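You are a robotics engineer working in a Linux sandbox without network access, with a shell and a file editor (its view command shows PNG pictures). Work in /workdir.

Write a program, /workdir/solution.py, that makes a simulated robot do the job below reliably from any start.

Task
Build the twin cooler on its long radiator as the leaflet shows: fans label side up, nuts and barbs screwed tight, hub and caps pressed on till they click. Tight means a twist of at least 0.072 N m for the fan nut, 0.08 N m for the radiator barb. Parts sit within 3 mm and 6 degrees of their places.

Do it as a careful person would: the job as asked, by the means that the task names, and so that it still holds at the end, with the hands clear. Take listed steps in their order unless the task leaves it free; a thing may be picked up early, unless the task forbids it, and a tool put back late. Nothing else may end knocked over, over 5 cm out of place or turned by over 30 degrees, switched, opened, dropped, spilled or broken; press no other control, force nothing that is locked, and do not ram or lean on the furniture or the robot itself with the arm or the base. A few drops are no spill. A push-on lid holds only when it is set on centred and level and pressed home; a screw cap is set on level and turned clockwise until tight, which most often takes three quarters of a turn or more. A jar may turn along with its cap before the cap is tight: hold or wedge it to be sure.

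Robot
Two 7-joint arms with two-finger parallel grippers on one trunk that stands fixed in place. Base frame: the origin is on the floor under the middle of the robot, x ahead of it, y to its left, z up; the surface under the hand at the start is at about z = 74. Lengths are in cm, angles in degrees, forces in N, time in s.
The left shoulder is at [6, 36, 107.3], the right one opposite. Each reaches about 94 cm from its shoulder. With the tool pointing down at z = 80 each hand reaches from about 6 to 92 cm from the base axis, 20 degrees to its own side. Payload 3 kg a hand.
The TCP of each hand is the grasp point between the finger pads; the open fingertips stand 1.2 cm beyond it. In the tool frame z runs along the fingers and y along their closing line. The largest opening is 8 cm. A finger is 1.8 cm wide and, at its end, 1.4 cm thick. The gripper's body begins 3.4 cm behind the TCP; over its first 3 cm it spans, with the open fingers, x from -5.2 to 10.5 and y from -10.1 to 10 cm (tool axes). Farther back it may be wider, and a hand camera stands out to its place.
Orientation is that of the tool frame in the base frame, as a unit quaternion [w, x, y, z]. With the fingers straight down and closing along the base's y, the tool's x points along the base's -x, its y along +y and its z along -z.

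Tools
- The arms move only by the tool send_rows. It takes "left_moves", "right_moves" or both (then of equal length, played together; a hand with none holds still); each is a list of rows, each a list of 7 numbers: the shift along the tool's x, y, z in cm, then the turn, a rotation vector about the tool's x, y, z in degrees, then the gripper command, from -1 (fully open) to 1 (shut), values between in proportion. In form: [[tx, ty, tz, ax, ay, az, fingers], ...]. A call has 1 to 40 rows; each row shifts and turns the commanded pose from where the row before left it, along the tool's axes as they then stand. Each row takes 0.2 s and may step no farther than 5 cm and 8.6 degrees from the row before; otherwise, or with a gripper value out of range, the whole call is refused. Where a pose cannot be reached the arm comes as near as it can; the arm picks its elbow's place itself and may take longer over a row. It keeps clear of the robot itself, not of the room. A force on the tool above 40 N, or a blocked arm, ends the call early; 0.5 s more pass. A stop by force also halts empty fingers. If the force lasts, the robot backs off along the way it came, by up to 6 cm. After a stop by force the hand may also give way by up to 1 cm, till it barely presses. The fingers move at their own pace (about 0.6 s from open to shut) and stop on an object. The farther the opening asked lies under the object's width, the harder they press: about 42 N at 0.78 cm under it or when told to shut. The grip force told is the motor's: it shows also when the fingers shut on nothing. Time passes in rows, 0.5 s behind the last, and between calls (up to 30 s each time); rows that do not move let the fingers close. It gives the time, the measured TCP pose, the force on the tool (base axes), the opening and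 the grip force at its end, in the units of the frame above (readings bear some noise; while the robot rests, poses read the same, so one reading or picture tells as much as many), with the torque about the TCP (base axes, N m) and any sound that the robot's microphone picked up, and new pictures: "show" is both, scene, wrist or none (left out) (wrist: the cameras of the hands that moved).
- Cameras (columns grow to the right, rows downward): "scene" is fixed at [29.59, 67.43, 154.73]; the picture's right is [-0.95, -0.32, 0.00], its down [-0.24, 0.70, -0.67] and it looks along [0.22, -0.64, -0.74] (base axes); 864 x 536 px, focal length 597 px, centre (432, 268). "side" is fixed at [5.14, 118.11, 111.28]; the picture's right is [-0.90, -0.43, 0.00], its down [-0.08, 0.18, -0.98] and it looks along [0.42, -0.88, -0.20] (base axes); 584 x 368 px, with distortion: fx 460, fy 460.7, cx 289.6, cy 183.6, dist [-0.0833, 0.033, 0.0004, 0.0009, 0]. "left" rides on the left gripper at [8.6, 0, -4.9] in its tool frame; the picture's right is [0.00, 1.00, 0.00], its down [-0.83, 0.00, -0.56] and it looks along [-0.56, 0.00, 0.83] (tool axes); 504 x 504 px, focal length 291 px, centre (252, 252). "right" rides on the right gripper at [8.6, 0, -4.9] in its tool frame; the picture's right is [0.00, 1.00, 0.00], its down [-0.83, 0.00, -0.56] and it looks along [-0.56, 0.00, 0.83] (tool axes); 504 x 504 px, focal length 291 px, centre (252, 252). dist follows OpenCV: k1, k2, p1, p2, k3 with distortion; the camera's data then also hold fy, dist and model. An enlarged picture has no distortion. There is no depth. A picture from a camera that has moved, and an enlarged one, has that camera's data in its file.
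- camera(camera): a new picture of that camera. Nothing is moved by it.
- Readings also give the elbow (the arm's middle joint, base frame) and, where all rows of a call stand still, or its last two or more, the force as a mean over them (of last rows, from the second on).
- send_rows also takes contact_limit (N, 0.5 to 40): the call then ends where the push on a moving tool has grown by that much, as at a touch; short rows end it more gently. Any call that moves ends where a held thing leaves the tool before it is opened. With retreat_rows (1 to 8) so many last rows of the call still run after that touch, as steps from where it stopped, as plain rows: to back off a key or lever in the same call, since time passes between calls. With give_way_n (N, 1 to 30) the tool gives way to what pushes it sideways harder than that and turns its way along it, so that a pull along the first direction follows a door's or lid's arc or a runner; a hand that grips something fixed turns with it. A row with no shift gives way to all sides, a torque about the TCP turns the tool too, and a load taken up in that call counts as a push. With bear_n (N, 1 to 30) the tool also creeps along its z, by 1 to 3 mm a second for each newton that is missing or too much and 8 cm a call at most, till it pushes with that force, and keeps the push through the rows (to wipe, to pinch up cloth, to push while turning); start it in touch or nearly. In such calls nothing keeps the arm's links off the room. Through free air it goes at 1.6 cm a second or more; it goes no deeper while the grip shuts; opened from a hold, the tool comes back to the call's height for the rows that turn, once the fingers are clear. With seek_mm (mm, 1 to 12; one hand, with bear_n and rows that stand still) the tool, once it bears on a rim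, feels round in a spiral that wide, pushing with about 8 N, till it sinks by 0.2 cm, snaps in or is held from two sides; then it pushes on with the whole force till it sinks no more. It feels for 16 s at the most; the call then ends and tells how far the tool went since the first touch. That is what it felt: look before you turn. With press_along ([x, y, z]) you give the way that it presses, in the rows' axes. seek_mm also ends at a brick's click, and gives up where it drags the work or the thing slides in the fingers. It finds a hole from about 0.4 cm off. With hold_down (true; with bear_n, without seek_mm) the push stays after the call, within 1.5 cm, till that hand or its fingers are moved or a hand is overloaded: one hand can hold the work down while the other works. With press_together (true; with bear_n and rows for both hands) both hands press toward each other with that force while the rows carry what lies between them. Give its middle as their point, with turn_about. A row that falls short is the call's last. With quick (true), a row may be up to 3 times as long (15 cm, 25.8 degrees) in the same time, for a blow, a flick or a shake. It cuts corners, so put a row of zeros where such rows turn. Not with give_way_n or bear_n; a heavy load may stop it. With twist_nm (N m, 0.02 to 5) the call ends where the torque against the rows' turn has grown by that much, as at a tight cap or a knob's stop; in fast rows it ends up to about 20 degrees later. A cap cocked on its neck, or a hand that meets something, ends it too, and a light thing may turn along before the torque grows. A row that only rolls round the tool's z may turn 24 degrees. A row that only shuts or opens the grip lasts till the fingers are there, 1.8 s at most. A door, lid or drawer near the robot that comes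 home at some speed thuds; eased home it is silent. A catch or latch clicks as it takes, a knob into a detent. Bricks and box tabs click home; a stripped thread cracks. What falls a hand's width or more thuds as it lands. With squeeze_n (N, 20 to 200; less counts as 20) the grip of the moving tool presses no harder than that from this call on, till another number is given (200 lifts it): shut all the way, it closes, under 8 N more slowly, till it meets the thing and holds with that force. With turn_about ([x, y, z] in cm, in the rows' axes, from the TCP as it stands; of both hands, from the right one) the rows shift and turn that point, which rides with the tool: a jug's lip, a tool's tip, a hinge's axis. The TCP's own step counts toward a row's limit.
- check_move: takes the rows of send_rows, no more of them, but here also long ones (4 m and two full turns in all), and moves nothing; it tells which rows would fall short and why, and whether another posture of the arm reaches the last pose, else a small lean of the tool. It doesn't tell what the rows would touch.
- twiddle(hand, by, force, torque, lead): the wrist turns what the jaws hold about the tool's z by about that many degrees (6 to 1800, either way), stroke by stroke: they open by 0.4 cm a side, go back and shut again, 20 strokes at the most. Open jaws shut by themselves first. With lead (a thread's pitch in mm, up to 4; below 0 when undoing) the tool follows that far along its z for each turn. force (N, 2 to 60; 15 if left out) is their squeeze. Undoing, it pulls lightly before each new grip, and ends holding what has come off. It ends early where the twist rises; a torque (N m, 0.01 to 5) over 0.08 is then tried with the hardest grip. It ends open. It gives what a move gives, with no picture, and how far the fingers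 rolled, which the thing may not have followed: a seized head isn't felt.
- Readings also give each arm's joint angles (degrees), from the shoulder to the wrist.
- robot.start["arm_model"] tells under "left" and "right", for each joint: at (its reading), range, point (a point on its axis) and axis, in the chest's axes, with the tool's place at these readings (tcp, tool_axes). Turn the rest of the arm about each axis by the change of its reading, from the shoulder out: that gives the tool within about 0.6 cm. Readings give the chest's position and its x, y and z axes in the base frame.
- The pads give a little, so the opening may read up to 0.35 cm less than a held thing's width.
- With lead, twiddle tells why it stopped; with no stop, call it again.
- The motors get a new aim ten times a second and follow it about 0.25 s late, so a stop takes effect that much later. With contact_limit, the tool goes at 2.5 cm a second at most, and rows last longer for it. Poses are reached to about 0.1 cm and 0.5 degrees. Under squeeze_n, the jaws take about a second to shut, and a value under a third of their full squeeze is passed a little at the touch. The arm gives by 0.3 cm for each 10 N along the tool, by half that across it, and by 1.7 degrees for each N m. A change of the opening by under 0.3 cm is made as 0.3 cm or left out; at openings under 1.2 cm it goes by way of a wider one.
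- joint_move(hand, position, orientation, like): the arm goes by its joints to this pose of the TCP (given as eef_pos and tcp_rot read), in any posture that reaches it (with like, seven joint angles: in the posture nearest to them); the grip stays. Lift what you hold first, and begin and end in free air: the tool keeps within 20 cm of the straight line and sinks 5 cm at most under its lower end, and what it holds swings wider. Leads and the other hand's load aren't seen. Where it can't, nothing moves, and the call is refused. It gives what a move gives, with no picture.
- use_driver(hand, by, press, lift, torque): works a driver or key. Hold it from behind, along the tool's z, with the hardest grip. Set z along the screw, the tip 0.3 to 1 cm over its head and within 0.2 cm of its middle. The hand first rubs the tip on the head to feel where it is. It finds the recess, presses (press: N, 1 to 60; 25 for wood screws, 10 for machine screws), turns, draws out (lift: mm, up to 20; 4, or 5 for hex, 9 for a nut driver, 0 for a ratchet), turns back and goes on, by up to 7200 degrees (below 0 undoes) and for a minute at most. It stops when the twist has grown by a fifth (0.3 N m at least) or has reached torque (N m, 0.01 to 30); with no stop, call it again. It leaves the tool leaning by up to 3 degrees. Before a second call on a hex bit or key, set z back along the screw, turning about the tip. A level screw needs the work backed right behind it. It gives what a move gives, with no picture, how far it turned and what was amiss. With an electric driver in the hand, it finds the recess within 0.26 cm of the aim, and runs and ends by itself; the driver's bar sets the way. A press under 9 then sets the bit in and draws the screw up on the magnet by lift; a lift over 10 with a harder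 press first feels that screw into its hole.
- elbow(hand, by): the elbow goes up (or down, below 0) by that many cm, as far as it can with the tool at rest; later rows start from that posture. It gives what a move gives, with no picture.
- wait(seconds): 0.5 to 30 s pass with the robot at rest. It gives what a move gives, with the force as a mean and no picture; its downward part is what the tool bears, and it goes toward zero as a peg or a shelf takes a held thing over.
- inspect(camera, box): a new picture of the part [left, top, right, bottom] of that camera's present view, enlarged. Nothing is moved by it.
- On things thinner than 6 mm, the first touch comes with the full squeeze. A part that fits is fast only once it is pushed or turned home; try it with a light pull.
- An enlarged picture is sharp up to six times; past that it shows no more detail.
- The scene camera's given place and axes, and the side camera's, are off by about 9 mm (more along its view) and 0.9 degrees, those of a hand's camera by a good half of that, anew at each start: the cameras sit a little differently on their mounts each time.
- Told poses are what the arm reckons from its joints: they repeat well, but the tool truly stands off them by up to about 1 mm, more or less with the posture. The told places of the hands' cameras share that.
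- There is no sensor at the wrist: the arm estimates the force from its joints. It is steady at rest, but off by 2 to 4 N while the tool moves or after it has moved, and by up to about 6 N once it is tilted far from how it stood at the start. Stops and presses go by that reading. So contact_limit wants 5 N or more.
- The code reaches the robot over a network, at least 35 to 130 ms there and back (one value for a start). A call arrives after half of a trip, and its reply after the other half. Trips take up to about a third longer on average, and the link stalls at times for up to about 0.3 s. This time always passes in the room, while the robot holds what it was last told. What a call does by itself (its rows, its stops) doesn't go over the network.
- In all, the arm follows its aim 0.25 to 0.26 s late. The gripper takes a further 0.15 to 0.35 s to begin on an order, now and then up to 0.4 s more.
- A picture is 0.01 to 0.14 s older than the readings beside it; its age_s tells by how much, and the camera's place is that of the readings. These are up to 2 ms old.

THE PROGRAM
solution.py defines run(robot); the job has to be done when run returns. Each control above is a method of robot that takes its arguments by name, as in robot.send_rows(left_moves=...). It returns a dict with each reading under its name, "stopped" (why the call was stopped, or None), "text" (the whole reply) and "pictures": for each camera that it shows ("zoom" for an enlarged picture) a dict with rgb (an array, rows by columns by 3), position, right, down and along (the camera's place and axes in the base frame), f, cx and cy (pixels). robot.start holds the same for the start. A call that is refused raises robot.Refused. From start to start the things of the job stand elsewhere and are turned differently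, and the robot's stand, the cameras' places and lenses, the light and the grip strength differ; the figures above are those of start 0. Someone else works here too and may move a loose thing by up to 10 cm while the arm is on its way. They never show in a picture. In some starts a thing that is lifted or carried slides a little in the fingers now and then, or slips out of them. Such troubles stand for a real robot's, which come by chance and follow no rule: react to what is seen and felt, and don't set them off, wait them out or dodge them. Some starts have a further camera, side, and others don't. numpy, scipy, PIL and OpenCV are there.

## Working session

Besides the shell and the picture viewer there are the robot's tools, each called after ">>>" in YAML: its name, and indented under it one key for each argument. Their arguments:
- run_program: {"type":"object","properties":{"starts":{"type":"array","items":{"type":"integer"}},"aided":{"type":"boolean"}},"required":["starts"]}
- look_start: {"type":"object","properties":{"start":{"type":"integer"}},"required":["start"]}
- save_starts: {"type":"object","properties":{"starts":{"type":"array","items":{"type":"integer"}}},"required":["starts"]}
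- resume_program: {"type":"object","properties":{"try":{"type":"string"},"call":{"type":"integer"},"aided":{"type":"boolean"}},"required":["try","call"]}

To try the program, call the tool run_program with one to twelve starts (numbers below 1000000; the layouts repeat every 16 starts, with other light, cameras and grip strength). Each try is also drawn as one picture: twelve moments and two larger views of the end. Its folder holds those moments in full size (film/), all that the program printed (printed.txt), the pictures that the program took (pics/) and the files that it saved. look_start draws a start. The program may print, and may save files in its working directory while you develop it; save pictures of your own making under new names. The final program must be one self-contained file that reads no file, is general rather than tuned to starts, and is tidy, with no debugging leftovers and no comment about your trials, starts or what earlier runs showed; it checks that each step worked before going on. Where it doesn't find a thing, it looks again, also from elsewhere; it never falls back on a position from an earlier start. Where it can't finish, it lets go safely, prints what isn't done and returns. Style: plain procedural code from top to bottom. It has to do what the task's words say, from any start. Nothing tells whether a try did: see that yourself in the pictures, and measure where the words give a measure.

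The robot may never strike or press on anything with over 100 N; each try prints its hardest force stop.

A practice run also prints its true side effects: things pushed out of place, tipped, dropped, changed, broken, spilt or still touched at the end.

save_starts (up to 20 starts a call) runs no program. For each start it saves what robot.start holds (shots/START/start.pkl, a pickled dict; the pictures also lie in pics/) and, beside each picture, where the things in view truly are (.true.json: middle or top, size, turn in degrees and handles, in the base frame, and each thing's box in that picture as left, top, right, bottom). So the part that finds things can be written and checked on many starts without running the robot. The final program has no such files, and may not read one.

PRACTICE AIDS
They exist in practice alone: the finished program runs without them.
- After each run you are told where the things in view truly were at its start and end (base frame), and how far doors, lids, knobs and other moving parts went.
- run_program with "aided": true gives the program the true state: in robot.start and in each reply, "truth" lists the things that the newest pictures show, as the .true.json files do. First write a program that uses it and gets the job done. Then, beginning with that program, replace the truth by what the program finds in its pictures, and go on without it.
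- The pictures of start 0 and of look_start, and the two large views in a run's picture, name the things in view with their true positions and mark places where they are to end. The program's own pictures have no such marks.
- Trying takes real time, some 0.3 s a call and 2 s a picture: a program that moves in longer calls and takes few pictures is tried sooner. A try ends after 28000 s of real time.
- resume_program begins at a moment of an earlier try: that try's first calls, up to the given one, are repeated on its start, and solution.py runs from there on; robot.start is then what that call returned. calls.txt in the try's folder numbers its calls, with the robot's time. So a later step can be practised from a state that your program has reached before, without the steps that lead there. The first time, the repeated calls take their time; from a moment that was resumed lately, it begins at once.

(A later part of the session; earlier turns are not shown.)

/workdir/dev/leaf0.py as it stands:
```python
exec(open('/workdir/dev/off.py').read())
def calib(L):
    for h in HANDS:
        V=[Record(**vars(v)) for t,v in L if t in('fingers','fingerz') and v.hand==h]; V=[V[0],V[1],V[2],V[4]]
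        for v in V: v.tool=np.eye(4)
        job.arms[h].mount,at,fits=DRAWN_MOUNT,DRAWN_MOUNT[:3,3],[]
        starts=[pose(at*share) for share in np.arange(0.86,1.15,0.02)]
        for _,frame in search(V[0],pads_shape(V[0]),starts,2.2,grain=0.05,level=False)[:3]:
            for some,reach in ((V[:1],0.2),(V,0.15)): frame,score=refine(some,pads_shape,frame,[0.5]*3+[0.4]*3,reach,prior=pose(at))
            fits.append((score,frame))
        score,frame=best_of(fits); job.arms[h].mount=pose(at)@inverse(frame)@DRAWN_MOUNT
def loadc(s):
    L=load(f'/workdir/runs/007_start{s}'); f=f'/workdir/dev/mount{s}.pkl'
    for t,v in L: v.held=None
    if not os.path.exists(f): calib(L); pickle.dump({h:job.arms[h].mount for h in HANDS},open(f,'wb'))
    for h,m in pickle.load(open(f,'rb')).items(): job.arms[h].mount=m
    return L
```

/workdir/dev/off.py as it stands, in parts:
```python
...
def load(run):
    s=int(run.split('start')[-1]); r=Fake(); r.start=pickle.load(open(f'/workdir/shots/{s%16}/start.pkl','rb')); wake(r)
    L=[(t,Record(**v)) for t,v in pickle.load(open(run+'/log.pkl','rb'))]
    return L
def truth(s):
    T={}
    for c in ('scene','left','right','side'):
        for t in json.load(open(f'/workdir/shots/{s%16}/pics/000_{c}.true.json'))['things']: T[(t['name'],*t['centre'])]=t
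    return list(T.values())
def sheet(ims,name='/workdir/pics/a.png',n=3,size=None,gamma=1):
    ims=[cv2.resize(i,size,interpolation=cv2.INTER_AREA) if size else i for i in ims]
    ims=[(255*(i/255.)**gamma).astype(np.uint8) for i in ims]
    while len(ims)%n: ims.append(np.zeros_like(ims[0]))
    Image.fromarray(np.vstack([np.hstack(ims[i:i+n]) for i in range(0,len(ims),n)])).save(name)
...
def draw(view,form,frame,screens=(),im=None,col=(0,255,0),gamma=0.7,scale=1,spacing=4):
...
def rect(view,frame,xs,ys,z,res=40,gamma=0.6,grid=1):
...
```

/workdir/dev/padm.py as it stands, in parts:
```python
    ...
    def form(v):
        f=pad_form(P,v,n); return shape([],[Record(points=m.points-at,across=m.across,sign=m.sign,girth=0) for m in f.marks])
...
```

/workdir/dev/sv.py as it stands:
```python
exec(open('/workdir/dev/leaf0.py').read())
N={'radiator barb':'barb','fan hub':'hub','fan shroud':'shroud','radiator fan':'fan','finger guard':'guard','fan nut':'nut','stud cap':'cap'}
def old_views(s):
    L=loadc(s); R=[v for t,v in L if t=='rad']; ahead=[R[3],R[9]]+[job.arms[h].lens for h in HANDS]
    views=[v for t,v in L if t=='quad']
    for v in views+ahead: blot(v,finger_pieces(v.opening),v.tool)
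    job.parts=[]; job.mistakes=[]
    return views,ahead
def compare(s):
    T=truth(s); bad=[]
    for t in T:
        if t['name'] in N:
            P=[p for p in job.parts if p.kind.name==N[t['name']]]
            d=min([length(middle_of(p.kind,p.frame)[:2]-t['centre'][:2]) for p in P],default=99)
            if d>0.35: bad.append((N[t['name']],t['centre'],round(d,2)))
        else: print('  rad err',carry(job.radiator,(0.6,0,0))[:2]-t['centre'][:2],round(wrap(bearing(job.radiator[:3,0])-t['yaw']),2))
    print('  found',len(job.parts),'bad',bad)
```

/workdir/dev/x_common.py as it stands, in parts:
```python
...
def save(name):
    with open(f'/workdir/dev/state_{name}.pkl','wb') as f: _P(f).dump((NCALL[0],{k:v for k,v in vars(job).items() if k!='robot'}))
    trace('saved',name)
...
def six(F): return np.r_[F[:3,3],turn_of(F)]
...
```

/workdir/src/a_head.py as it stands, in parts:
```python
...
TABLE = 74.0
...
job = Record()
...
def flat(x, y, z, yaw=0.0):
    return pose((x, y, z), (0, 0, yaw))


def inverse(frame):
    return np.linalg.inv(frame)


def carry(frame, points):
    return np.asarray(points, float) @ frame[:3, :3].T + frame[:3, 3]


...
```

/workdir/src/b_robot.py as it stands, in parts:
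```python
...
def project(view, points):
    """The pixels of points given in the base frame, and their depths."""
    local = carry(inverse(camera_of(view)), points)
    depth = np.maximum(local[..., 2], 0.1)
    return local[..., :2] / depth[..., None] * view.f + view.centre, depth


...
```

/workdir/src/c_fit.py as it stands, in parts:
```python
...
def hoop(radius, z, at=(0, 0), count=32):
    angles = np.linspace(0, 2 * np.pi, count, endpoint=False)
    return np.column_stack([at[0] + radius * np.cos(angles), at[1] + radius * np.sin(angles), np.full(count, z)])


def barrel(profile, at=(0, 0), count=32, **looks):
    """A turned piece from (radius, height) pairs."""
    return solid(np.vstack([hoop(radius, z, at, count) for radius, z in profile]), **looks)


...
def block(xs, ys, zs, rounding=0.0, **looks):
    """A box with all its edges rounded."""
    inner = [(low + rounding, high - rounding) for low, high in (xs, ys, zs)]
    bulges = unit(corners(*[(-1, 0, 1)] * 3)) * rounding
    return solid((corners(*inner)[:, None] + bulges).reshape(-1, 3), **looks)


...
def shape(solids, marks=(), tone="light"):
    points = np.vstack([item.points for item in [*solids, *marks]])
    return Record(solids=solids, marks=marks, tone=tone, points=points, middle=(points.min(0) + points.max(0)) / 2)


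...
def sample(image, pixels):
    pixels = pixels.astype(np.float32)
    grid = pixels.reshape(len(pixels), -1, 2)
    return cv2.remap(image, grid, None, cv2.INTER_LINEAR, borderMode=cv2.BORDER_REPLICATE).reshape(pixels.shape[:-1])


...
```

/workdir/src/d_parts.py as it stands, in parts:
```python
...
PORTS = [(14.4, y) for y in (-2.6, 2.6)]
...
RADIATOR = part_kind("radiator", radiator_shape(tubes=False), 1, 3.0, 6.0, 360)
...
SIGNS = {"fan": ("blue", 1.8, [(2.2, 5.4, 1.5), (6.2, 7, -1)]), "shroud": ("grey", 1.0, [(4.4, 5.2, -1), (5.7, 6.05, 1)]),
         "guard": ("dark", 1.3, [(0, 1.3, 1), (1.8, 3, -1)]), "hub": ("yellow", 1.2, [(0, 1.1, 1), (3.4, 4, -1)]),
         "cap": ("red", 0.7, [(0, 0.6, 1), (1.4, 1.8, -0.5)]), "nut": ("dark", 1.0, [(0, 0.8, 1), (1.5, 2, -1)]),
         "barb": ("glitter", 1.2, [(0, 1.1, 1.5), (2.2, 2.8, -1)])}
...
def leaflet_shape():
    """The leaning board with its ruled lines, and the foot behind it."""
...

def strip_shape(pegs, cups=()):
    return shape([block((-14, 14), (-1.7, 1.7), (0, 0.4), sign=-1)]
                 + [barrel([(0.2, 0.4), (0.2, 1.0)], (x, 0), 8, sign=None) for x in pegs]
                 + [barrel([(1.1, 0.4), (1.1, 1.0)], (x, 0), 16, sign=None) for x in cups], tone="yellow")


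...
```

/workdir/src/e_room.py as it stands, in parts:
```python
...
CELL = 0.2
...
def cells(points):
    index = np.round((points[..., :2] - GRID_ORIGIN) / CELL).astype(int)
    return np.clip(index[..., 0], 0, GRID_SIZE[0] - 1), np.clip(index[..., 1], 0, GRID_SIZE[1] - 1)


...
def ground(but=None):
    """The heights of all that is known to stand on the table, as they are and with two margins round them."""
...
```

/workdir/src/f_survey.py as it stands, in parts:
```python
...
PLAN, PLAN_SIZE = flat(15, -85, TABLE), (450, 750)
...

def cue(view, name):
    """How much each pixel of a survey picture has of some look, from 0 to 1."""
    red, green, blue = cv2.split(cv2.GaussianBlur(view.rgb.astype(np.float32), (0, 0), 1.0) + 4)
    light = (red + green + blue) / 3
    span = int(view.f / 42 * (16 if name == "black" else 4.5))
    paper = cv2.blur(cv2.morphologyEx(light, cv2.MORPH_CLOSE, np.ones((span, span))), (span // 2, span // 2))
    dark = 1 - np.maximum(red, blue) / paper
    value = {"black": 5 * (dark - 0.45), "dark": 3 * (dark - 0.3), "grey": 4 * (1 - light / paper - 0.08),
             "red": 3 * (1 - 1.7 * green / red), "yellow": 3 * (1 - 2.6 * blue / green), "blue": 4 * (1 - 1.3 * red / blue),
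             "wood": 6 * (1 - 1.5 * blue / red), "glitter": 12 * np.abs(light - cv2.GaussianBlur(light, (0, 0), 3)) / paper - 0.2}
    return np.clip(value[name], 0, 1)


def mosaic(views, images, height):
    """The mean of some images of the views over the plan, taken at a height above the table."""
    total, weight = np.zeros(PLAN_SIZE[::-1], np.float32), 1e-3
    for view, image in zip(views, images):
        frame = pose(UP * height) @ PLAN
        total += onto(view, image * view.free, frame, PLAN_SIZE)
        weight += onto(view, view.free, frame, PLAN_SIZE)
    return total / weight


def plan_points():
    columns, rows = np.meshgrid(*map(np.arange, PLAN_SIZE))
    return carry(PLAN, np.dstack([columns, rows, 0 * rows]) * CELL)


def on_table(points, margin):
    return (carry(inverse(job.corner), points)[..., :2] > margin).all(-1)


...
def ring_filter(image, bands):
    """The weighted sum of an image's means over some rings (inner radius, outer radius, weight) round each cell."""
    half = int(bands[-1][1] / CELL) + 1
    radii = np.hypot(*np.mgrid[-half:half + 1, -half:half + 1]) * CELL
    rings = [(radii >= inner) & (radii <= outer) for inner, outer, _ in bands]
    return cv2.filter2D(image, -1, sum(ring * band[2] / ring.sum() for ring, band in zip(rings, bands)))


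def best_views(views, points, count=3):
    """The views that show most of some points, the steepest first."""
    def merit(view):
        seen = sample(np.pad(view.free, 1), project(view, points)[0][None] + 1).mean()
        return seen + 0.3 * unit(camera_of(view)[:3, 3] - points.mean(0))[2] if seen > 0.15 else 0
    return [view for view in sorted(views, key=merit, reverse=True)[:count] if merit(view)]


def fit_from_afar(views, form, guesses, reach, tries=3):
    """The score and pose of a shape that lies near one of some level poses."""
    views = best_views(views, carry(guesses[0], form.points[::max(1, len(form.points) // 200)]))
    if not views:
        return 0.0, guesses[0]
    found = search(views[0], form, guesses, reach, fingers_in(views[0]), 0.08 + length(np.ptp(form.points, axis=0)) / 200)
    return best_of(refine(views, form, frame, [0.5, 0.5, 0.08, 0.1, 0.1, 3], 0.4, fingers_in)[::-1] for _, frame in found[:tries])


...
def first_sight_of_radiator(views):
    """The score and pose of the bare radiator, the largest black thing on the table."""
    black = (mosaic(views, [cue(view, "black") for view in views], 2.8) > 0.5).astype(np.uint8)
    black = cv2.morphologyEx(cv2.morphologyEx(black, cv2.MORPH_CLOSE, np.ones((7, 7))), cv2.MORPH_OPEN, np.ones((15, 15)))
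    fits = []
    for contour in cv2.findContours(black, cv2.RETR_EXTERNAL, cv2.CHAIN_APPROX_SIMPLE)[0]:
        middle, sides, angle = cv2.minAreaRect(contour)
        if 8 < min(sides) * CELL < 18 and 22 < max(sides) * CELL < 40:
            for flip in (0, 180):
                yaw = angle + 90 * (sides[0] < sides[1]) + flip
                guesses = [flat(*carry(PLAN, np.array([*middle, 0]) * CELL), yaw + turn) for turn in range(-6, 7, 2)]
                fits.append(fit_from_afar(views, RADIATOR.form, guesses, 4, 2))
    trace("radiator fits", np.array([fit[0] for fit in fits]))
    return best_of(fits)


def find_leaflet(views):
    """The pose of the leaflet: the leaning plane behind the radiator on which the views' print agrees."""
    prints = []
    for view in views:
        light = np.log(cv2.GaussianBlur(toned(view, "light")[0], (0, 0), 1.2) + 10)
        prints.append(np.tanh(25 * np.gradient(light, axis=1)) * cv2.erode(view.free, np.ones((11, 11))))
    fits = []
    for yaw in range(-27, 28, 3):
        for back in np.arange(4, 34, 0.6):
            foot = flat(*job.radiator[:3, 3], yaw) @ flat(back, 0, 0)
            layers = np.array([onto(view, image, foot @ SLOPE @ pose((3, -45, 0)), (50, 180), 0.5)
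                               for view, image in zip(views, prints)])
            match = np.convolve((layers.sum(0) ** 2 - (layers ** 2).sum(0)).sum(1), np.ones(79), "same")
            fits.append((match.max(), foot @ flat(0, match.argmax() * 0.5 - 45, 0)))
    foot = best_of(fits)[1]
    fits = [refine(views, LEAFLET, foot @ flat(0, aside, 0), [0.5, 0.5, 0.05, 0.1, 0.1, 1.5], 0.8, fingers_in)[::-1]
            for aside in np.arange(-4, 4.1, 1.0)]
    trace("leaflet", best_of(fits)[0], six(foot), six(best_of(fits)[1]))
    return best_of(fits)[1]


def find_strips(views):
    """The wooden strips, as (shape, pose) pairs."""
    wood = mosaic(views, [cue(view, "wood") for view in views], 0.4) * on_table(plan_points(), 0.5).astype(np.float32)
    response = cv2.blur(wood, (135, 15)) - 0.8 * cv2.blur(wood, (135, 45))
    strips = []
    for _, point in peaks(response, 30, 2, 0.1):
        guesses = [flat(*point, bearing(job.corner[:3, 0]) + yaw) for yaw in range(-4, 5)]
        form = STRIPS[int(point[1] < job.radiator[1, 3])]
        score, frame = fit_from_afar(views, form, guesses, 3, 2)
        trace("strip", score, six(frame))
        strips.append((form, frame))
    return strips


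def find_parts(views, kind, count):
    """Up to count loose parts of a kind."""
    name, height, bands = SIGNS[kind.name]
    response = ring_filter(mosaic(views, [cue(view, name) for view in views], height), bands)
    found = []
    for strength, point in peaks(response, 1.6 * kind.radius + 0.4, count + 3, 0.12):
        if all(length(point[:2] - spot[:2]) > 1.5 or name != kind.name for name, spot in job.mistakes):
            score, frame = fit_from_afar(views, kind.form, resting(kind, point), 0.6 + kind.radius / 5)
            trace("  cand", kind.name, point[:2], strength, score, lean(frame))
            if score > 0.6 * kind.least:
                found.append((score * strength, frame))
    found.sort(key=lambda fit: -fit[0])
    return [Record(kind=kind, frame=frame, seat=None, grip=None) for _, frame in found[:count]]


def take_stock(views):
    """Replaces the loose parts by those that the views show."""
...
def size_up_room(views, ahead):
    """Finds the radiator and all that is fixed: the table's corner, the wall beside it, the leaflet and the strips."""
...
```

View /workdir/pics/a.png

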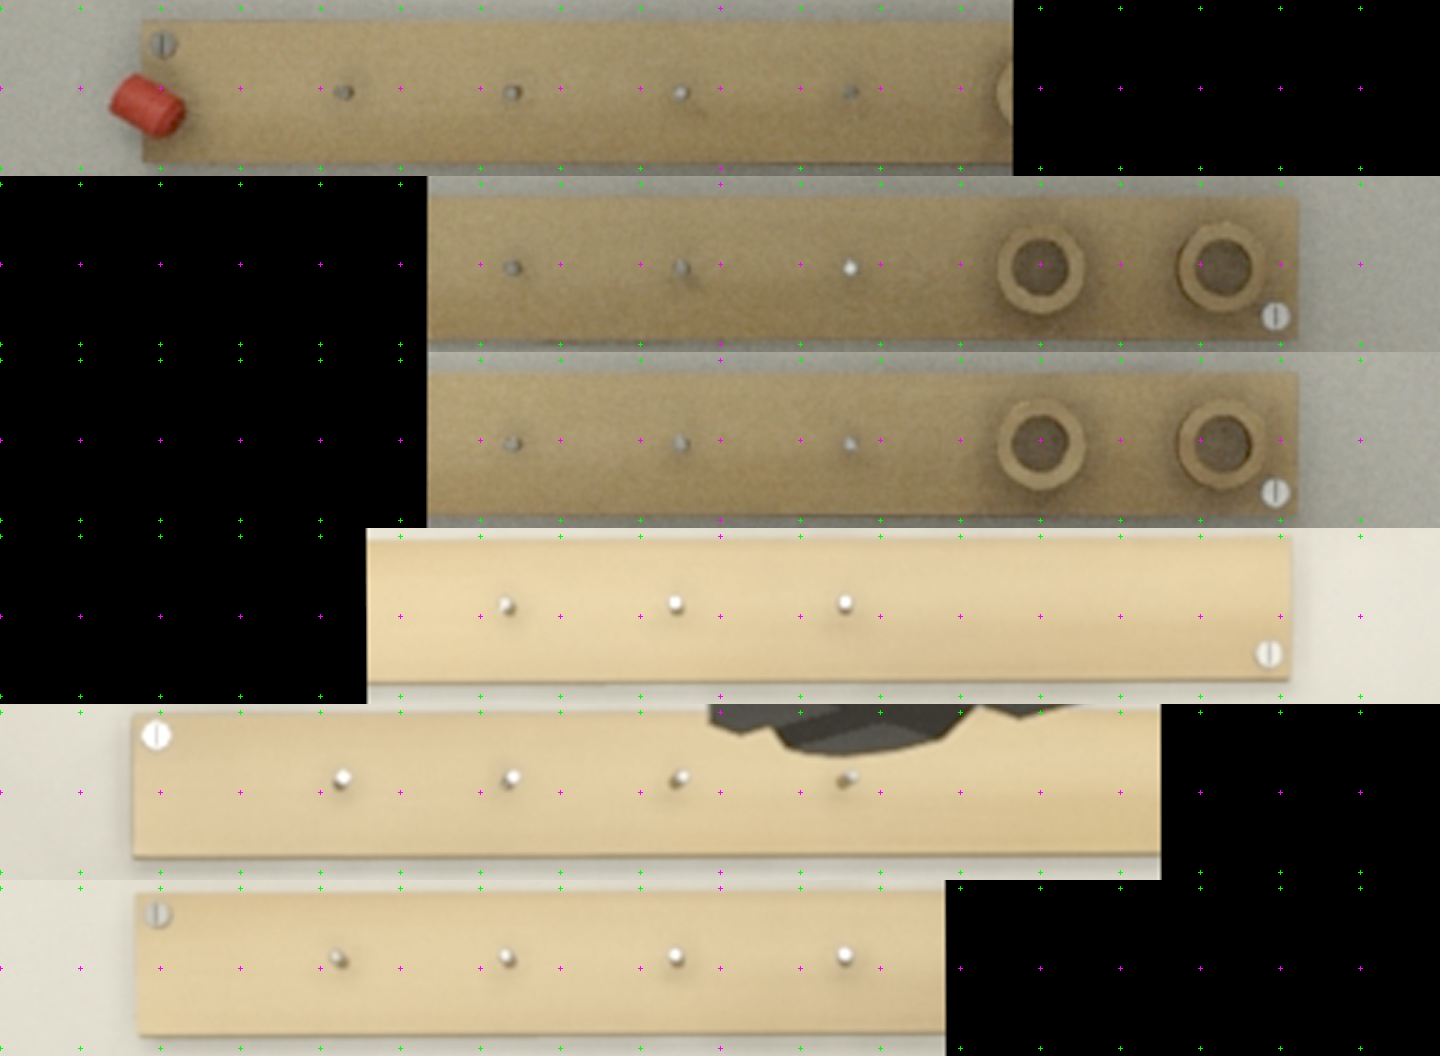

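```bash
cd /workdir; python3 - <<'E'
s=open('/workdir/src/d_parts.py').read()
a=s.index('def strip_shape'); b=s.index('WALL =')
s=s[:a]+'''def strip_shape(cups):
    return shape([block((-14.5, 14.5), (-1.8, 1.8), (0, 0.4), sign=-1)]
                 + [barrel([(0.18, 0.4), (0.18, 0.95)], (x, 0), 8, sign=None) for x in (-9.3, -5.1, -0.9, 3.3)]
                 + [barrel([(1.1, 0.4), (1.1, 1.15)], (x, 0), 16, sign=None) for x in cups], tone="yellow")


LEAFLET = leaflet_shape()
STRIPS = strip_shape(cups=()), strip_shape(cups=(8.0, 12.5))
'''+s[b:]
open('/workdir/src/d_parts.py','w').write(s)
s=open('/workdir/src/f_survey.py').read()
s=s.replace("np.arange(-4, 4.1, 1.0)","np.arange(-6, 6.1, 1.0)")
s=s.replace("[0.5, 0.5, 0.08, 0.1, 0.1, 3], 0.4","[0.5, 0.5, 0.03, 0.05, 0.05, 3], 0.4")
s=s.replace("def fit_from_afar(views, form, guesses, reach, tries=3):","def fit_from_afar(views, form, guesses, reach, tries=3, count=3):").replace("// 200)]))\n","// 200)]), count)\n")
s=s.replace("fit_from_afar(views, form, guesses, 3, 2)","fit_from_afar(views, form, guesses, 3, 2, 6)")
open('/workdir/src/f_survey.py','w').write(s)
E
cat > /tmp/t.py <<'E'
exec(open('/workdir/dev/sv.py').read())
import io,contextlib
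for s in map(int,sys.argv[1:]):
    views,ahead=old_views(s); t0=time.time(); print('start',s)
    buf=io.StringIO()
    with contextlib.redirect_stdout(buf): size_up_room(views,ahead); take_stock(views)
    if len(sys.argv)<4: print(buf.getvalue())
    else:
        for k in SIGNS:
            print('  ',k,' '.join('%s/%s'%(l.split()[-3][:4],l.split()[-2][:4]) for l in buf.getvalue().split('\n') if 'cand '+k in l),end=' ;')
        print()
    print('  ',round(time.time()-t0,1),'s',end=''); compare(s)
    for a in job.arms.values(): vars(a.lens).pop('tones',None)
    save(f'survey{s}') if 0 else pickle.dump((job.radiator,job.corner,[f for _,f in job.fixtures],[(p.kind.name,p.frame) for p in job.parts]),open(f'/workdir/dev/room{s}.pkl','wb'))
E
python3 /tmp/t.py 0 1 2 3 7 9 11 12 13
```

```text
start 0
   fan 1.00/0.75 0.98/0.73 ;   shroud 0.73/0.64 0.72/0.66 0.30/0.14 0.28/0.11 0.25/0.15 ;   guard 0.84/0.48 0.82/0.49 0.63/0.08 0.58/0.03 0.56/0.04 ;   hub  ;   cap 0.97/0.48 0.96/0.44 0.96/0.51 0.95/0.57 ;   nut 0.99/0.53 0.99/0.54 0.99/0.53 0.96/0.60 0.33/0.24 0.31/0.16 0.26/0.21 ;   barb 1.00/0.34 0.94/0.30 0.63/0.18 0.60/0.19 0.54/0.23 ;
   10.3 s  rad err [0.093 0.153] -0.18
  found 16 bad [('barb', [40.3, -49.4, 75.0], np.float64(0.99)), ('hub', [76.3, 35.1, 74.8], 99)]
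start 1
   fan 0.98/0.80 0.92/0.76 ;   shroud 0.81/0.65 0.70/0.7 0.31/0.18 0.28/0.19 0.26/0.13 ;   guard 0.84/0.58 0.83/0.58 0.51/0.07 0.49/0.06 0.47/0.03 ;   hub 0.88/0.77 0.66/0.47 0.54/0.42 0.19/0.43 ;   cap 1.0/0.51 1.0/0.59 0.99/0.60 0.98/0.58 ;   nut 0.99/0.67 0.99/0.81 0.92/0.63 0.87/0.66 0.24/0.19 0.22/0.19 0.21/0.20 ;   barb 0.86/0.27 0.77/0.33 0.57/0.18 0.56/0.25 0.56/0.23 ;
   10.0 s  rad err [0.029 0.051] -0.17
  found 17 bad []
start 2
   fan 0.99/0.80 0.95/0.75 ;   shroud 0.81/0.69 0.75/0.72 0.32/0.10 0.28/0.16 0.27/0.08 ;   guard 0.79/0.44 0.67/0.05 0.64/0.54 0.52/0.02 0.51/0.05 ;   hub 0.14/0.47 ;   cap 0.99/0.57 0.98/0.65 0.98/0.73 0.98/0.61 ;   nut 0.99/0.80 0.98/0.71 0.92/0.68 0.87/0.63 0.57/0.40 0.47/0.26 0.43/0.21 ;   barb 0.93/0.37 0.78/0.35 0.68/0.26 0.67/0.24 0.65/0.28 ;
   10.4 s  rad err [-0.095  0.008] 0.01
  found 17 bad [('barb', [39.8, -34.8, 75.0], np.float64(0.64)), ('nut', [28.9, 35.5, 74.8], np.float64(0.35))]
start 3
   fan 1.0/0.70 0.96/0.67 ;   shroud 0.68/0.56 0.43/0.63 0.37/0.12 0.31/0.16 0.28/0.15 ;   guard 0.86/0.33 0.83/0.43 0.55/0.03 0.55/0.06 0.43/0.11 ;   hub  ;   cap 0.99/0.65 0.96/0.52 0.96/0.61 0.95/0.55 ;   nut 0.99/0.63 0.98/0.59 0.94/0.60 0.94/0.58 0.50/0.36 0.43/0.13 0.42/0.34 ;   barb 0.75/0.47 0.62/0.24 0.60/0.23 0.59/0.27 0.56/0.18 ;
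   10.0 s  rad err [0.088 0.087] 0.29
  found 16 bad [('barb', [55.7, -47.4, 75.0], np.float64(13.35)), ('hub', [47.9, 39.0, 74.8], 99)]
start 7
   fan 0.87/0.67 0.29/0.64 ;   shroud 0.82/0.62 0.61/0.55 0.30/0.18 0.3/0.13 0.29/0.21 ;   guard 0.89/0.59 0.85/0.52 0.52/0.08 0.52/0.03 0.48/0.04 ;   hub 0.93/0.71 0.73/0.54 0.48/0.43 0.3/0.43 ;   cap 0.99/0.56 0.99/0.65 0.99/0.63 0.97/0.56 ;   nut 0.99/0.68 0.99/0.67 0.99/0.62 0.98/0.86 0.24/0.25 0.23/0.2 0.22/0.20 ;   barb 0.96/0.48 0.94/0.28 0.53/0.22 0.53/0.25 0.52/0.25 ;
   10.0 s  rad err [0.113 0.09 ] -0.47
  found 17 bad [('barb', [48.7, -63.7, 75.0], np.float64(0.8))]
start 9
   fan 0.99/0.71 0.88/0.71 ;   shroud 0.78/0.55 0.63/0.68 0.37/0.20 0.32/0.14 0.31/0.12 ;   guard 0.90/0.48 0.82/0.50 0.52/0.05 0.5/0.05 0.49/0.04 ;   hub 0.12/0.34 ;   cap 0.99/0.62 0.98/0.56 0.97/0.62 ;   nut 0.99/0.55 0.99/0.5 0.98/0.50 0.93/0.68 0.26/0.34 0.22/0.22 0.21/0.21 ;   barb 1.03/0.40 0.85/0.44 0.59/0.29 0.52/0.14 0.52/0.29 ;
   10.0 s  rad err [0.022 0.092] 0.19
  found 16 bad [('hub', [76.0, 39.4, 74.8], np.float64(0.45)), ('cap', [81.5, -22.0, 74.6], np.float64(9.65))]
start 11
   fan 0.98/0.78 0.98/0.79 ;   shroud 0.77/0.56 0.61/0.66 0.33/0.13 0.29/0.14 0.26/0.19 ;   guard 0.84/0.54 0.79/0.57 0.63/0.03 0.53/0.07 0.50/0.07 ;   hub 0.20/0.40 0.17/0.47 ;   cap 0.99/0.66 0.98/0.60 0.97/0.70 0.94/0.68 ;   nut 0.99/0.67 0.99/0.75 0.98/0.67 0.98/0.71 0.33/0.29 0.20/0.30 0.19/0.32 ;   barb 0.93/0.47 0.90/0.39 0.59/0.28 0.55/0.23 0.52/0.25 ;
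   10.1 s  rad err [ 0.028 -0.072] -179.62
  found 17 bad [('hub', [77.0, 13.3, 74.8], np.float64(0.78))]
start 12
   fan 0.92/0.64 0.81/0.69 ;   shroud 0.68/0.55 0.61/0.68 0.30/0.14 0.28/0.15 0.25/0.17 ;   guard 0.88/0.51 0.79/0.55 0.60/0.07 0.53/0.07 0.35/0.10 ;   hub 0.59/0.73 0.52/0.73 0.32/0.46 ;   cap 1.0/0.58 0.99/0.53 0.99/0.58 0.98/0.55 ;   nut 0.99/0.57 0.99/0.60 0.98/0.59 0.98/0.76 0.41/0.24 0.39/0.17 0.31/0.17 ;   barb 1.11/0.30 0.80/0.41 0.61/0.24 0.52/0.20 0.51/0.22 ;
   10.8 s  rad err [-0.003  0.008] -0.65
  found 17 bad [('barb', [66.6, -63.2, 75.0], np.float64(0.83))]
start 13
   fan 1.04/0.74 0.95/0.79 ;   shroud 0.77/0.64 0.65/0.71 0.29/0.14 0.27/0.12 0.26/0.13 ;   guard 0.94/0.47 0.79/0.59 0.60/0.03 0.60/0.03 0.49/0.05 ;   hub 0.37/0.63 0.29/0.63 0.18/0.42 0.15/0.28 ;   cap 0.99/0.61 0.99/0.65 0.99/0.69 0.96/0.74 ;   nut 0.99/0.74 0.99/0.75 0.99/0.61 0.98/0.59 0.31/0.23 0.31/0.39 0.31/0.25 ;   barb 0.85/0.58 0.63/0.49 0.53/0.17 0.53/0.30 0.51/0.26 ;
   10.8 s  rad err [-0.068 -0.027] 179.96
  found 17 bad []
```

```bash
cd /workdir; cat > /tmp/t.py <<'E'
exec(open('/workdir/dev/sv.py').read())
ims=[]
for s in (0,1,2,3,7,9,11,12,13):
    views,ahead=old_views(s); rad,corner,F,P=pickle.load(open(f'/workdir/dev/room{s}.pkl','rb'))
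    for t in truth(s):
        if t['name']=='fan hub':
            c=np.array(t['centre']); v=best_views(views,c[None])[0]; px=project(v,c)[0].astype(int); print(s,'hub',v.rgb[px[1]-3:px[1]+4,px[0]-3:px[0]+4].mean((0,1)),end=' ')
        if t['name']=='radiator barb':
            c=np.array(t['centre']); v=best_views(views,c[None])[0]; ims.append(rect(v,flat(*c),(-3,3),(-3,3),0,res=25,grid=0,gamma=0.8))
    for f in F[2:]:
        c=carry(f,(-3,1,0.4)); v=best_views(views,c[None])[0]; px=project(v,c)[0].astype(int); print('wood',v.rgb[px[1]-3:px[1]+4,px[0]-3:px[0]+4].mean((0,1)),end=' ')
    print()
views,ahead=old_views(3); rad,corner,F,P=pickle.load(open(f'/workdir/dev/room3.pkl','rb'))
g=mosaic(views,[cue(v,'glitter') for v in views],1.2); a=np.dstack([mosaic(views,[v.rgb[...,i].astype(np.float32) for v in views],1.2) for i in range(3)])
top=np.vstack([np.hstack(ims[:9]),np.hstack(ims[9:18])])
low=np.hstack([a.swapaxes(0,1)[::-1,::-1][:,:675],np.dstack([g*255]*3).swapaxes(0,1)[::-1,::-1][:,75:]]).astype(np.uint8)
Image.fromarray(np.vstack([top,low])).save('pics/a.png')
E
python3 /tmp/t.py
```

```text
0 hub [177.816 151.286  58.449] wood [89.673 67.837 35.98 ] wood [164.571 144.449  97.796] 
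1 hub [198.327 160.857  39.   ] wood [150.51  119.02   75.673] wood [198.531 170.    117.265] 
2 hub [234.796 208.959 115.184] wood [167.408 134.245  87.061] wood [205.816 182.204 132.   ] 
3 hub [228.755 206.449 117.714] wood [132.816 106.612  60.551] wood [206.388 183.837 130.   ] 
7 hub [169.102 134.939  26.735] wood [134.816 104.755  60.327] wood [38.327 35.    28.837] 
9 hub [233.163 193.939  70.327] wood [118.49   98.02   59.367] wood [206.347 176.286 120.163] 
11 hub [191.    151.327  52.143] wood [107.694  83.449  47.918] wood [200.184 166.122 113.673] 
12 hub [205.694 158.184  47.612] wood [179.408 140.     82.367] wood [106.551  80.367  42.551] 
13 hub [206.878 169.347  54.673] wood [130.367 107.816  68.   ] wood [169.714 137.653  87.347] 
```

View /workdir/pics/a.png

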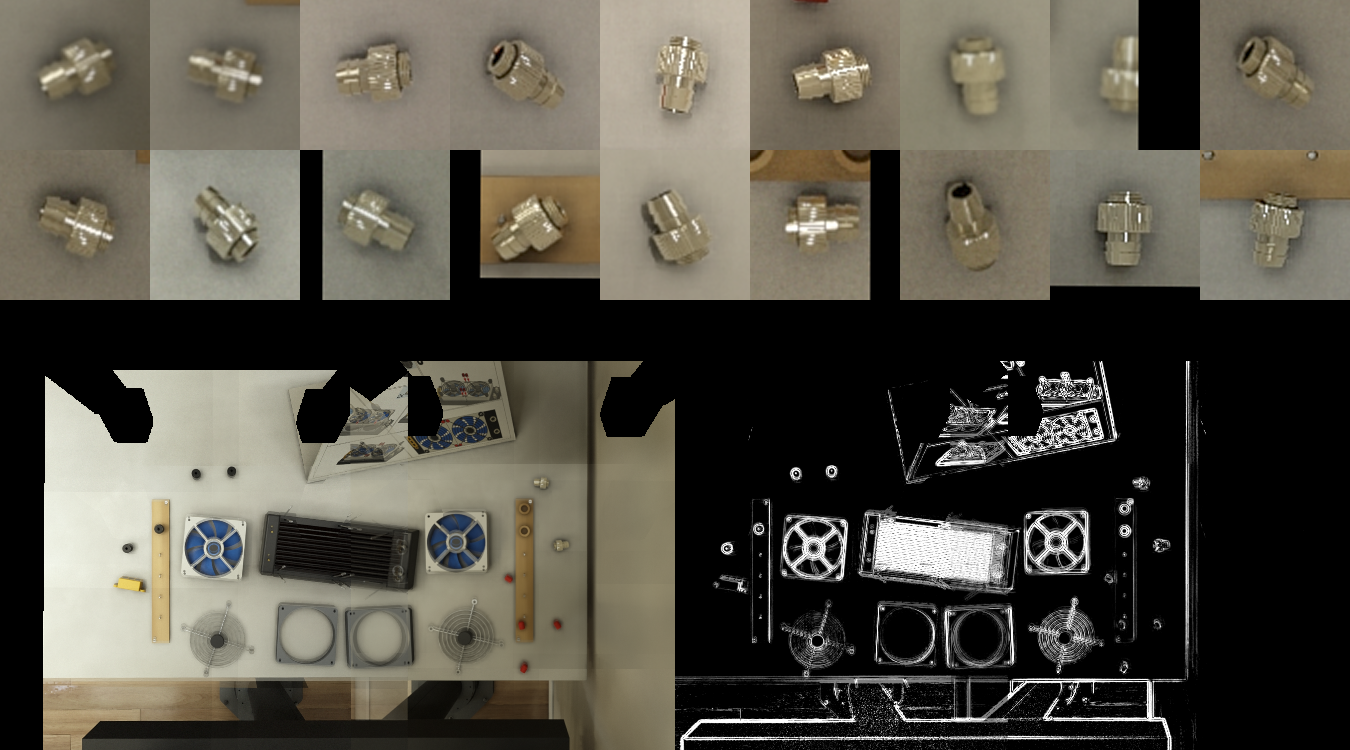

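```bash
cd /workdir; python3 - <<'E'
s=open('/workdir/src/f_survey.py').read()
a=s.index('def cue'); b=s.index('def mosaic')
s=s[:a]+'''def cue(view, name):
    """How much each pixel of a survey picture has of some look, from 0 to 1."""
    colour = cv2.GaussianBlur(view.rgb.astype(np.float32), (0, 0), 1.0) + 4
    span = int(view.f / 42 * (16 if name in ("black", "blue") else 4.5))
    paper = cv2.blur(cv2.morphologyEx(colour, cv2.MORPH_CLOSE, np.ones((span, span))), (span // 2, span // 2))
    red, green, blue = cv2.split(colour / paper)
    light, dark = (red + green + blue) / 3, 1 - np.maximum(red, blue)
    value = {"black": 5 * (dark - 0.45), "dark": 3 * (dark - 0.3), "grey": 4 * (0.92 - light),
             "red": 3 * (1 - 1.6 * green / red), "blue": 4 * (1 - 1.4 * red / blue),
             "yellow": 7 * (green - blue - 0.24), "wood": 8 * (red - blue - 0.12),
             "glitter": 12 * np.abs(light - cv2.GaussianBlur(light, (0, 0), 3)) - 0.2}
    return np.clip(value[name], 0, 1)


'''+s[b:]
s=s.replace('''    black = (mosaic(views, [cue(view, "black") for view in views], 2.8) > 0.5).astype(np.uint8)
    black = cv2.morphologyEx(cv2.morphologyEx(black, cv2.MORPH_CLOSE, np.ones((7, 7))), cv2.MORPH_OPEN, np.ones((15, 15)))
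    fits = []
    for contour in cv2.findContours(black, cv2.RETR_EXTERNAL, cv2.CHAIN_APPROX_SIMPLE)[0]:
''','''    black = mosaic(views, [cue(view, "black") for view in views], 3.2)
    blobs = cv2.morphologyEx((black > 0.5).astype(np.uint8), cv2.MORPH_CLOSE, np.ones((7, 7)))
    blobs = cv2.morphologyEx(blobs, cv2.MORPH_OPEN, np.ones((15, 15)))
    ports, fits = np.vstack([hoop(0.7, 0, at) for at in PORTS]), []
    for contour in cv2.findContours(blobs, cv2.RETR_EXTERNAL, cv2.CHAIN_APPROX_SIMPLE)[0]:
''')
s=s.replace('''                fits.append(fit_from_afar(views, RADIATOR.form, guesses, 4, 2))
''','''                score, frame = fit_from_afar(views, RADIATOR.form, guesses, 4, 2)
                shine = 1 - sample(black, carry(inverse(PLAN) @ frame, ports)[None, :, :2] / CELL).mean()
                fits.append((score * (0.7 + 0.6 * shine), frame))
''')
s=s.replace('''    response = ring_filter(mosaic(views, [cue(view, name) for view in views], height), bands)
''','''    vacant = on_table(plan_points(), 0.6) & (ground(hollow=True).near[cells(plan_points())] < TABLE + 0.45)
    response = ring_filter(mosaic(views, [cue(view, name) for view in views], height) * vacant, bands)
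''').replace('hollow=True','')
open('/workdir/src/f_survey.py','w').write(s)
E
cat > /tmp/sv_all.py <<'E'
exec(open('/workdir/dev/sv.py').read())
import io,contextlib
for s in map(int,sys.argv[1:]):
    views,ahead=old_views(s); t0=time.time(); print('start',s)
    buf=io.StringIO()
    with contextlib.redirect_stdout(buf): size_up_room(views,ahead); take_stock(views)
    print(buf.getvalue().split('\n')[0],end='')
    for k in ('hub','nut','barb'):
        print('  ',k,' '.join('%s/%s'%(l.split()[-3][:4],l.split()[-2][:4]) for l in buf.getvalue().split('\n') if 'cand '+k in l),end=' ;')
    print()
    print('  ',round(time.time()-t0,1),'s',end=''); compare(s)
    pickle.dump((job.radiator,job.corner,[f for _,f in job.fixtures],[(p.kind.name,p.frame) for p in job.parts]),open(f'/workdir/dev/room{s}.pkl','wb'))
E
python3 /tmp/sv_all.py 0 1 2 3 7 9 11 12 13
```

```text
start 0
[0] radiator fits [0.511 0.437]   hub 0.96/0.67 0.94/0.66 0.42/0.40 0.31/0.30 ;   nut 0.99/0.53 0.99/0.53 0.99/0.54 0.97/0.60 0.21/0.30 0.20/0.21 0.20/0.26 ;   barb 1.01/0.34 0.95/0.30 0.36/0.17 0.35/0.20 0.32/0.08 ;
   12.6 s  rad err [0.093 0.153] -0.18
  found 17 bad [('barb', [40.3, -49.4, 75.0], np.float64(0.99))]
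start 1
[0] radiator fits [0.445 0.689 0.114 0.088]   hub 0.98/0.77 0.72/0.48 0.68/0.42 0.23/0.39 ;   nut 0.99/0.67 0.99/0.81 0.95/0.63 0.91/0.66 ;   barb 0.86/0.27 0.78/0.33 0.44/0.16 0.42/0.13 0.39/0.20 ;
   12.4 s  rad err [0.029 0.05 ] -0.17
  found 17 bad []
start 2
[0] radiator fits [0.149 0.512 0.263 0.155]   hub 0.88/0.68 0.84/0.68 0.30/0.32 0.26/0.28 ;   nut 0.99/0.80 0.98/0.71 0.94/0.68 0.90/0.63 0.13/0.27 0.12/0.21 0.12/0.23 ;   barb 0.94/0.37 0.78/0.35 0.47/0.12 0.46/0.12 0.46/0.13 ;
   13.2 s  rad err [-0.008  0.009] 0.6
  found 17 bad [('barb', [39.8, -34.8, 75.0], np.float64(0.64)), ('nut', [28.9, 35.5, 74.8], np.float64(0.35))]
start 3
[0] radiator fits [0.376 0.737 0.147 0.158]   hub 0.87/0.70 0.85/0.69 0.24/0.30 0.22/0.32 ;   nut 0.99/0.63 0.99/0.59 0.97/0.58 0.95/0.60 0.24/0.18 0.18/0.36 0.14/0.26 ;   barb 0.78/0.47 0.54/0.46 0.43/0.31 0.35/0.21 0.35/0.11 ;
   13.4 s  rad err [0.087 0.087] 0.28
  found 17 bad []
start 7
[0] radiator fits [0.308 0.46 ]   hub 0.95/0.71 0.77/0.54 0.55/0.43 0.31/0.43 ;   nut 0.99/0.68 0.99/0.67 0.99/0.62 0.99/0.86 0.30/0.24 0.23/0.35 0.20/0.38 ;   barb 0.97/0.48 0.95/0.28 0.47/0.22 0.44/0.16 0.42/0.18 ;
   12.3 s  rad err [ 0.113 -0.414] -0.47
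  found 17 bad [('barb', [48.7, -63.7, 75.0], np.float64(0.8))]
start 9
[0] radiator fits [0.495 0.206 0.122 0.126]   hub 0.96/0.53 0.79/0.39 0.52/0.32 0.24/0.34 ;   nut 0.99/0.55 0.99/0.5 0.98/0.50 0.96/0.68 0.29/0.34 0.22/0.26 0.12/0.15 ;   barb 1.03/0.40 0.85/0.44 0.48/0.37 0.31/0.26 0.29/0.16 ;
   11.9 s  rad err [0.023 0.092] 0.19
  found 16 bad [('cap', [81.5, -22.0, 74.6], np.float64(9.65))]
start 11
[0] radiator fits [0.447 0.315]   hub 0.95/0.47 0.70/0.39 0.60/0.40 0.23/0.47 ;   nut 0.99/0.67 0.98/0.75 0.98/0.67 0.98/0.71 0.39/0.29 0.23/0.32 0.17/0.24 ;   barb 0.93/0.47 0.88/0.39 0.40/0.36 0.33/0.26 0.29/0.18 ;
   11.5 s  rad err [ 0.028 -0.072] -179.62
  found 17 bad []
start 12
[0] radiator fits [0.378 0.598 0.145 0.132]   hub 0.96/0.73 0.68/0.53 0.68/0.28 0.31/0.26 ;   nut 0.99/0.60 0.99/0.59 0.99/0.57 0.99/0.76 0.39/0.29 0.28/0.36 0.15/0.30 ;   barb 1.10/0.30 0.81/0.41 0.49/0.24 0.44/0.17 0.44/0.17 ;
   12.2 s  rad err [-0.003  0.008] -0.65
  found 17 bad [('barb', [66.6, -63.2, 75.0], np.float64(0.83))]
start 13
[0] radiator fits [0.381 0.324 0.122 0.121]   hub 0.96/0.63 0.71/0.63 0.65/0.42 0.20/0.36 ;   nut 0.99/0.74 0.99/0.75 0.99/0.61 0.99/0.59 0.14/0.44 0.14/0.35 ;   barb 0.85/0.58 0.63/0.49 0.36/0.19 0.34/0.28 0.34/0.31 ;
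   12.3 s  rad err [-0.068 -0.027] 179.96
  found 17 bad []
```

```bash
cd /workdir; cat > /tmp/t.py <<'E'
exec(open('/workdir/dev/sv.py').read())
ims=[]
for s in (11,13,2):
    views,ahead=old_views(s); rad=pickle.load(open(f'/workdir/dev/room{s}.pkl','rb'))[0]
    print(six(rad),[t for t in truth(s) if t['name']=='long radiator'][0])
    for v in best_views(views,carry(rad,RADIATOR.form.points[::10]),3): ims.append(draw(v,RADIATOR.form,rad,spacing=7))
sheet(ims,n=3,size=(330,330))
E
python3 /tmp/t.py
```

```text
[64.6   -3.071 73.957 -0.019  0.007 87.377] {'name': 'long radiator', 'centre': [64.6, -2.4, 77.7], 'size': [30.4, 12.0, 7.4], 'yaw': -93.0, 'tilt': 0, 'foot_top_z': [74.0, 81.3], 'box': [263, 188, 336, 223]}
[63.589 -3.426 73.947 -0.041  0.013 85.962] {'name': 'long radiator', 'centre': [63.7, -2.8, 77.7], 'size': [30.4, 12.0, 7.4], 'yaw': -94.0, 'tilt': 0, 'foot_top_z': [74.0, 81.3], 'box': [250, 144, 361, 214]}
[ 49.486  -2.891  73.931  -0.051  -0.031 -89.397] {'name': 'long radiator', 'centre': [49.5, -3.5, 77.7], 'size': [30.4, 12.0, 7.4], 'yaw': -90.0, 'tilt': 0, 'foot_top_z': [74.0, 81.3], 'box': [261, 144, 364, 221]}
```

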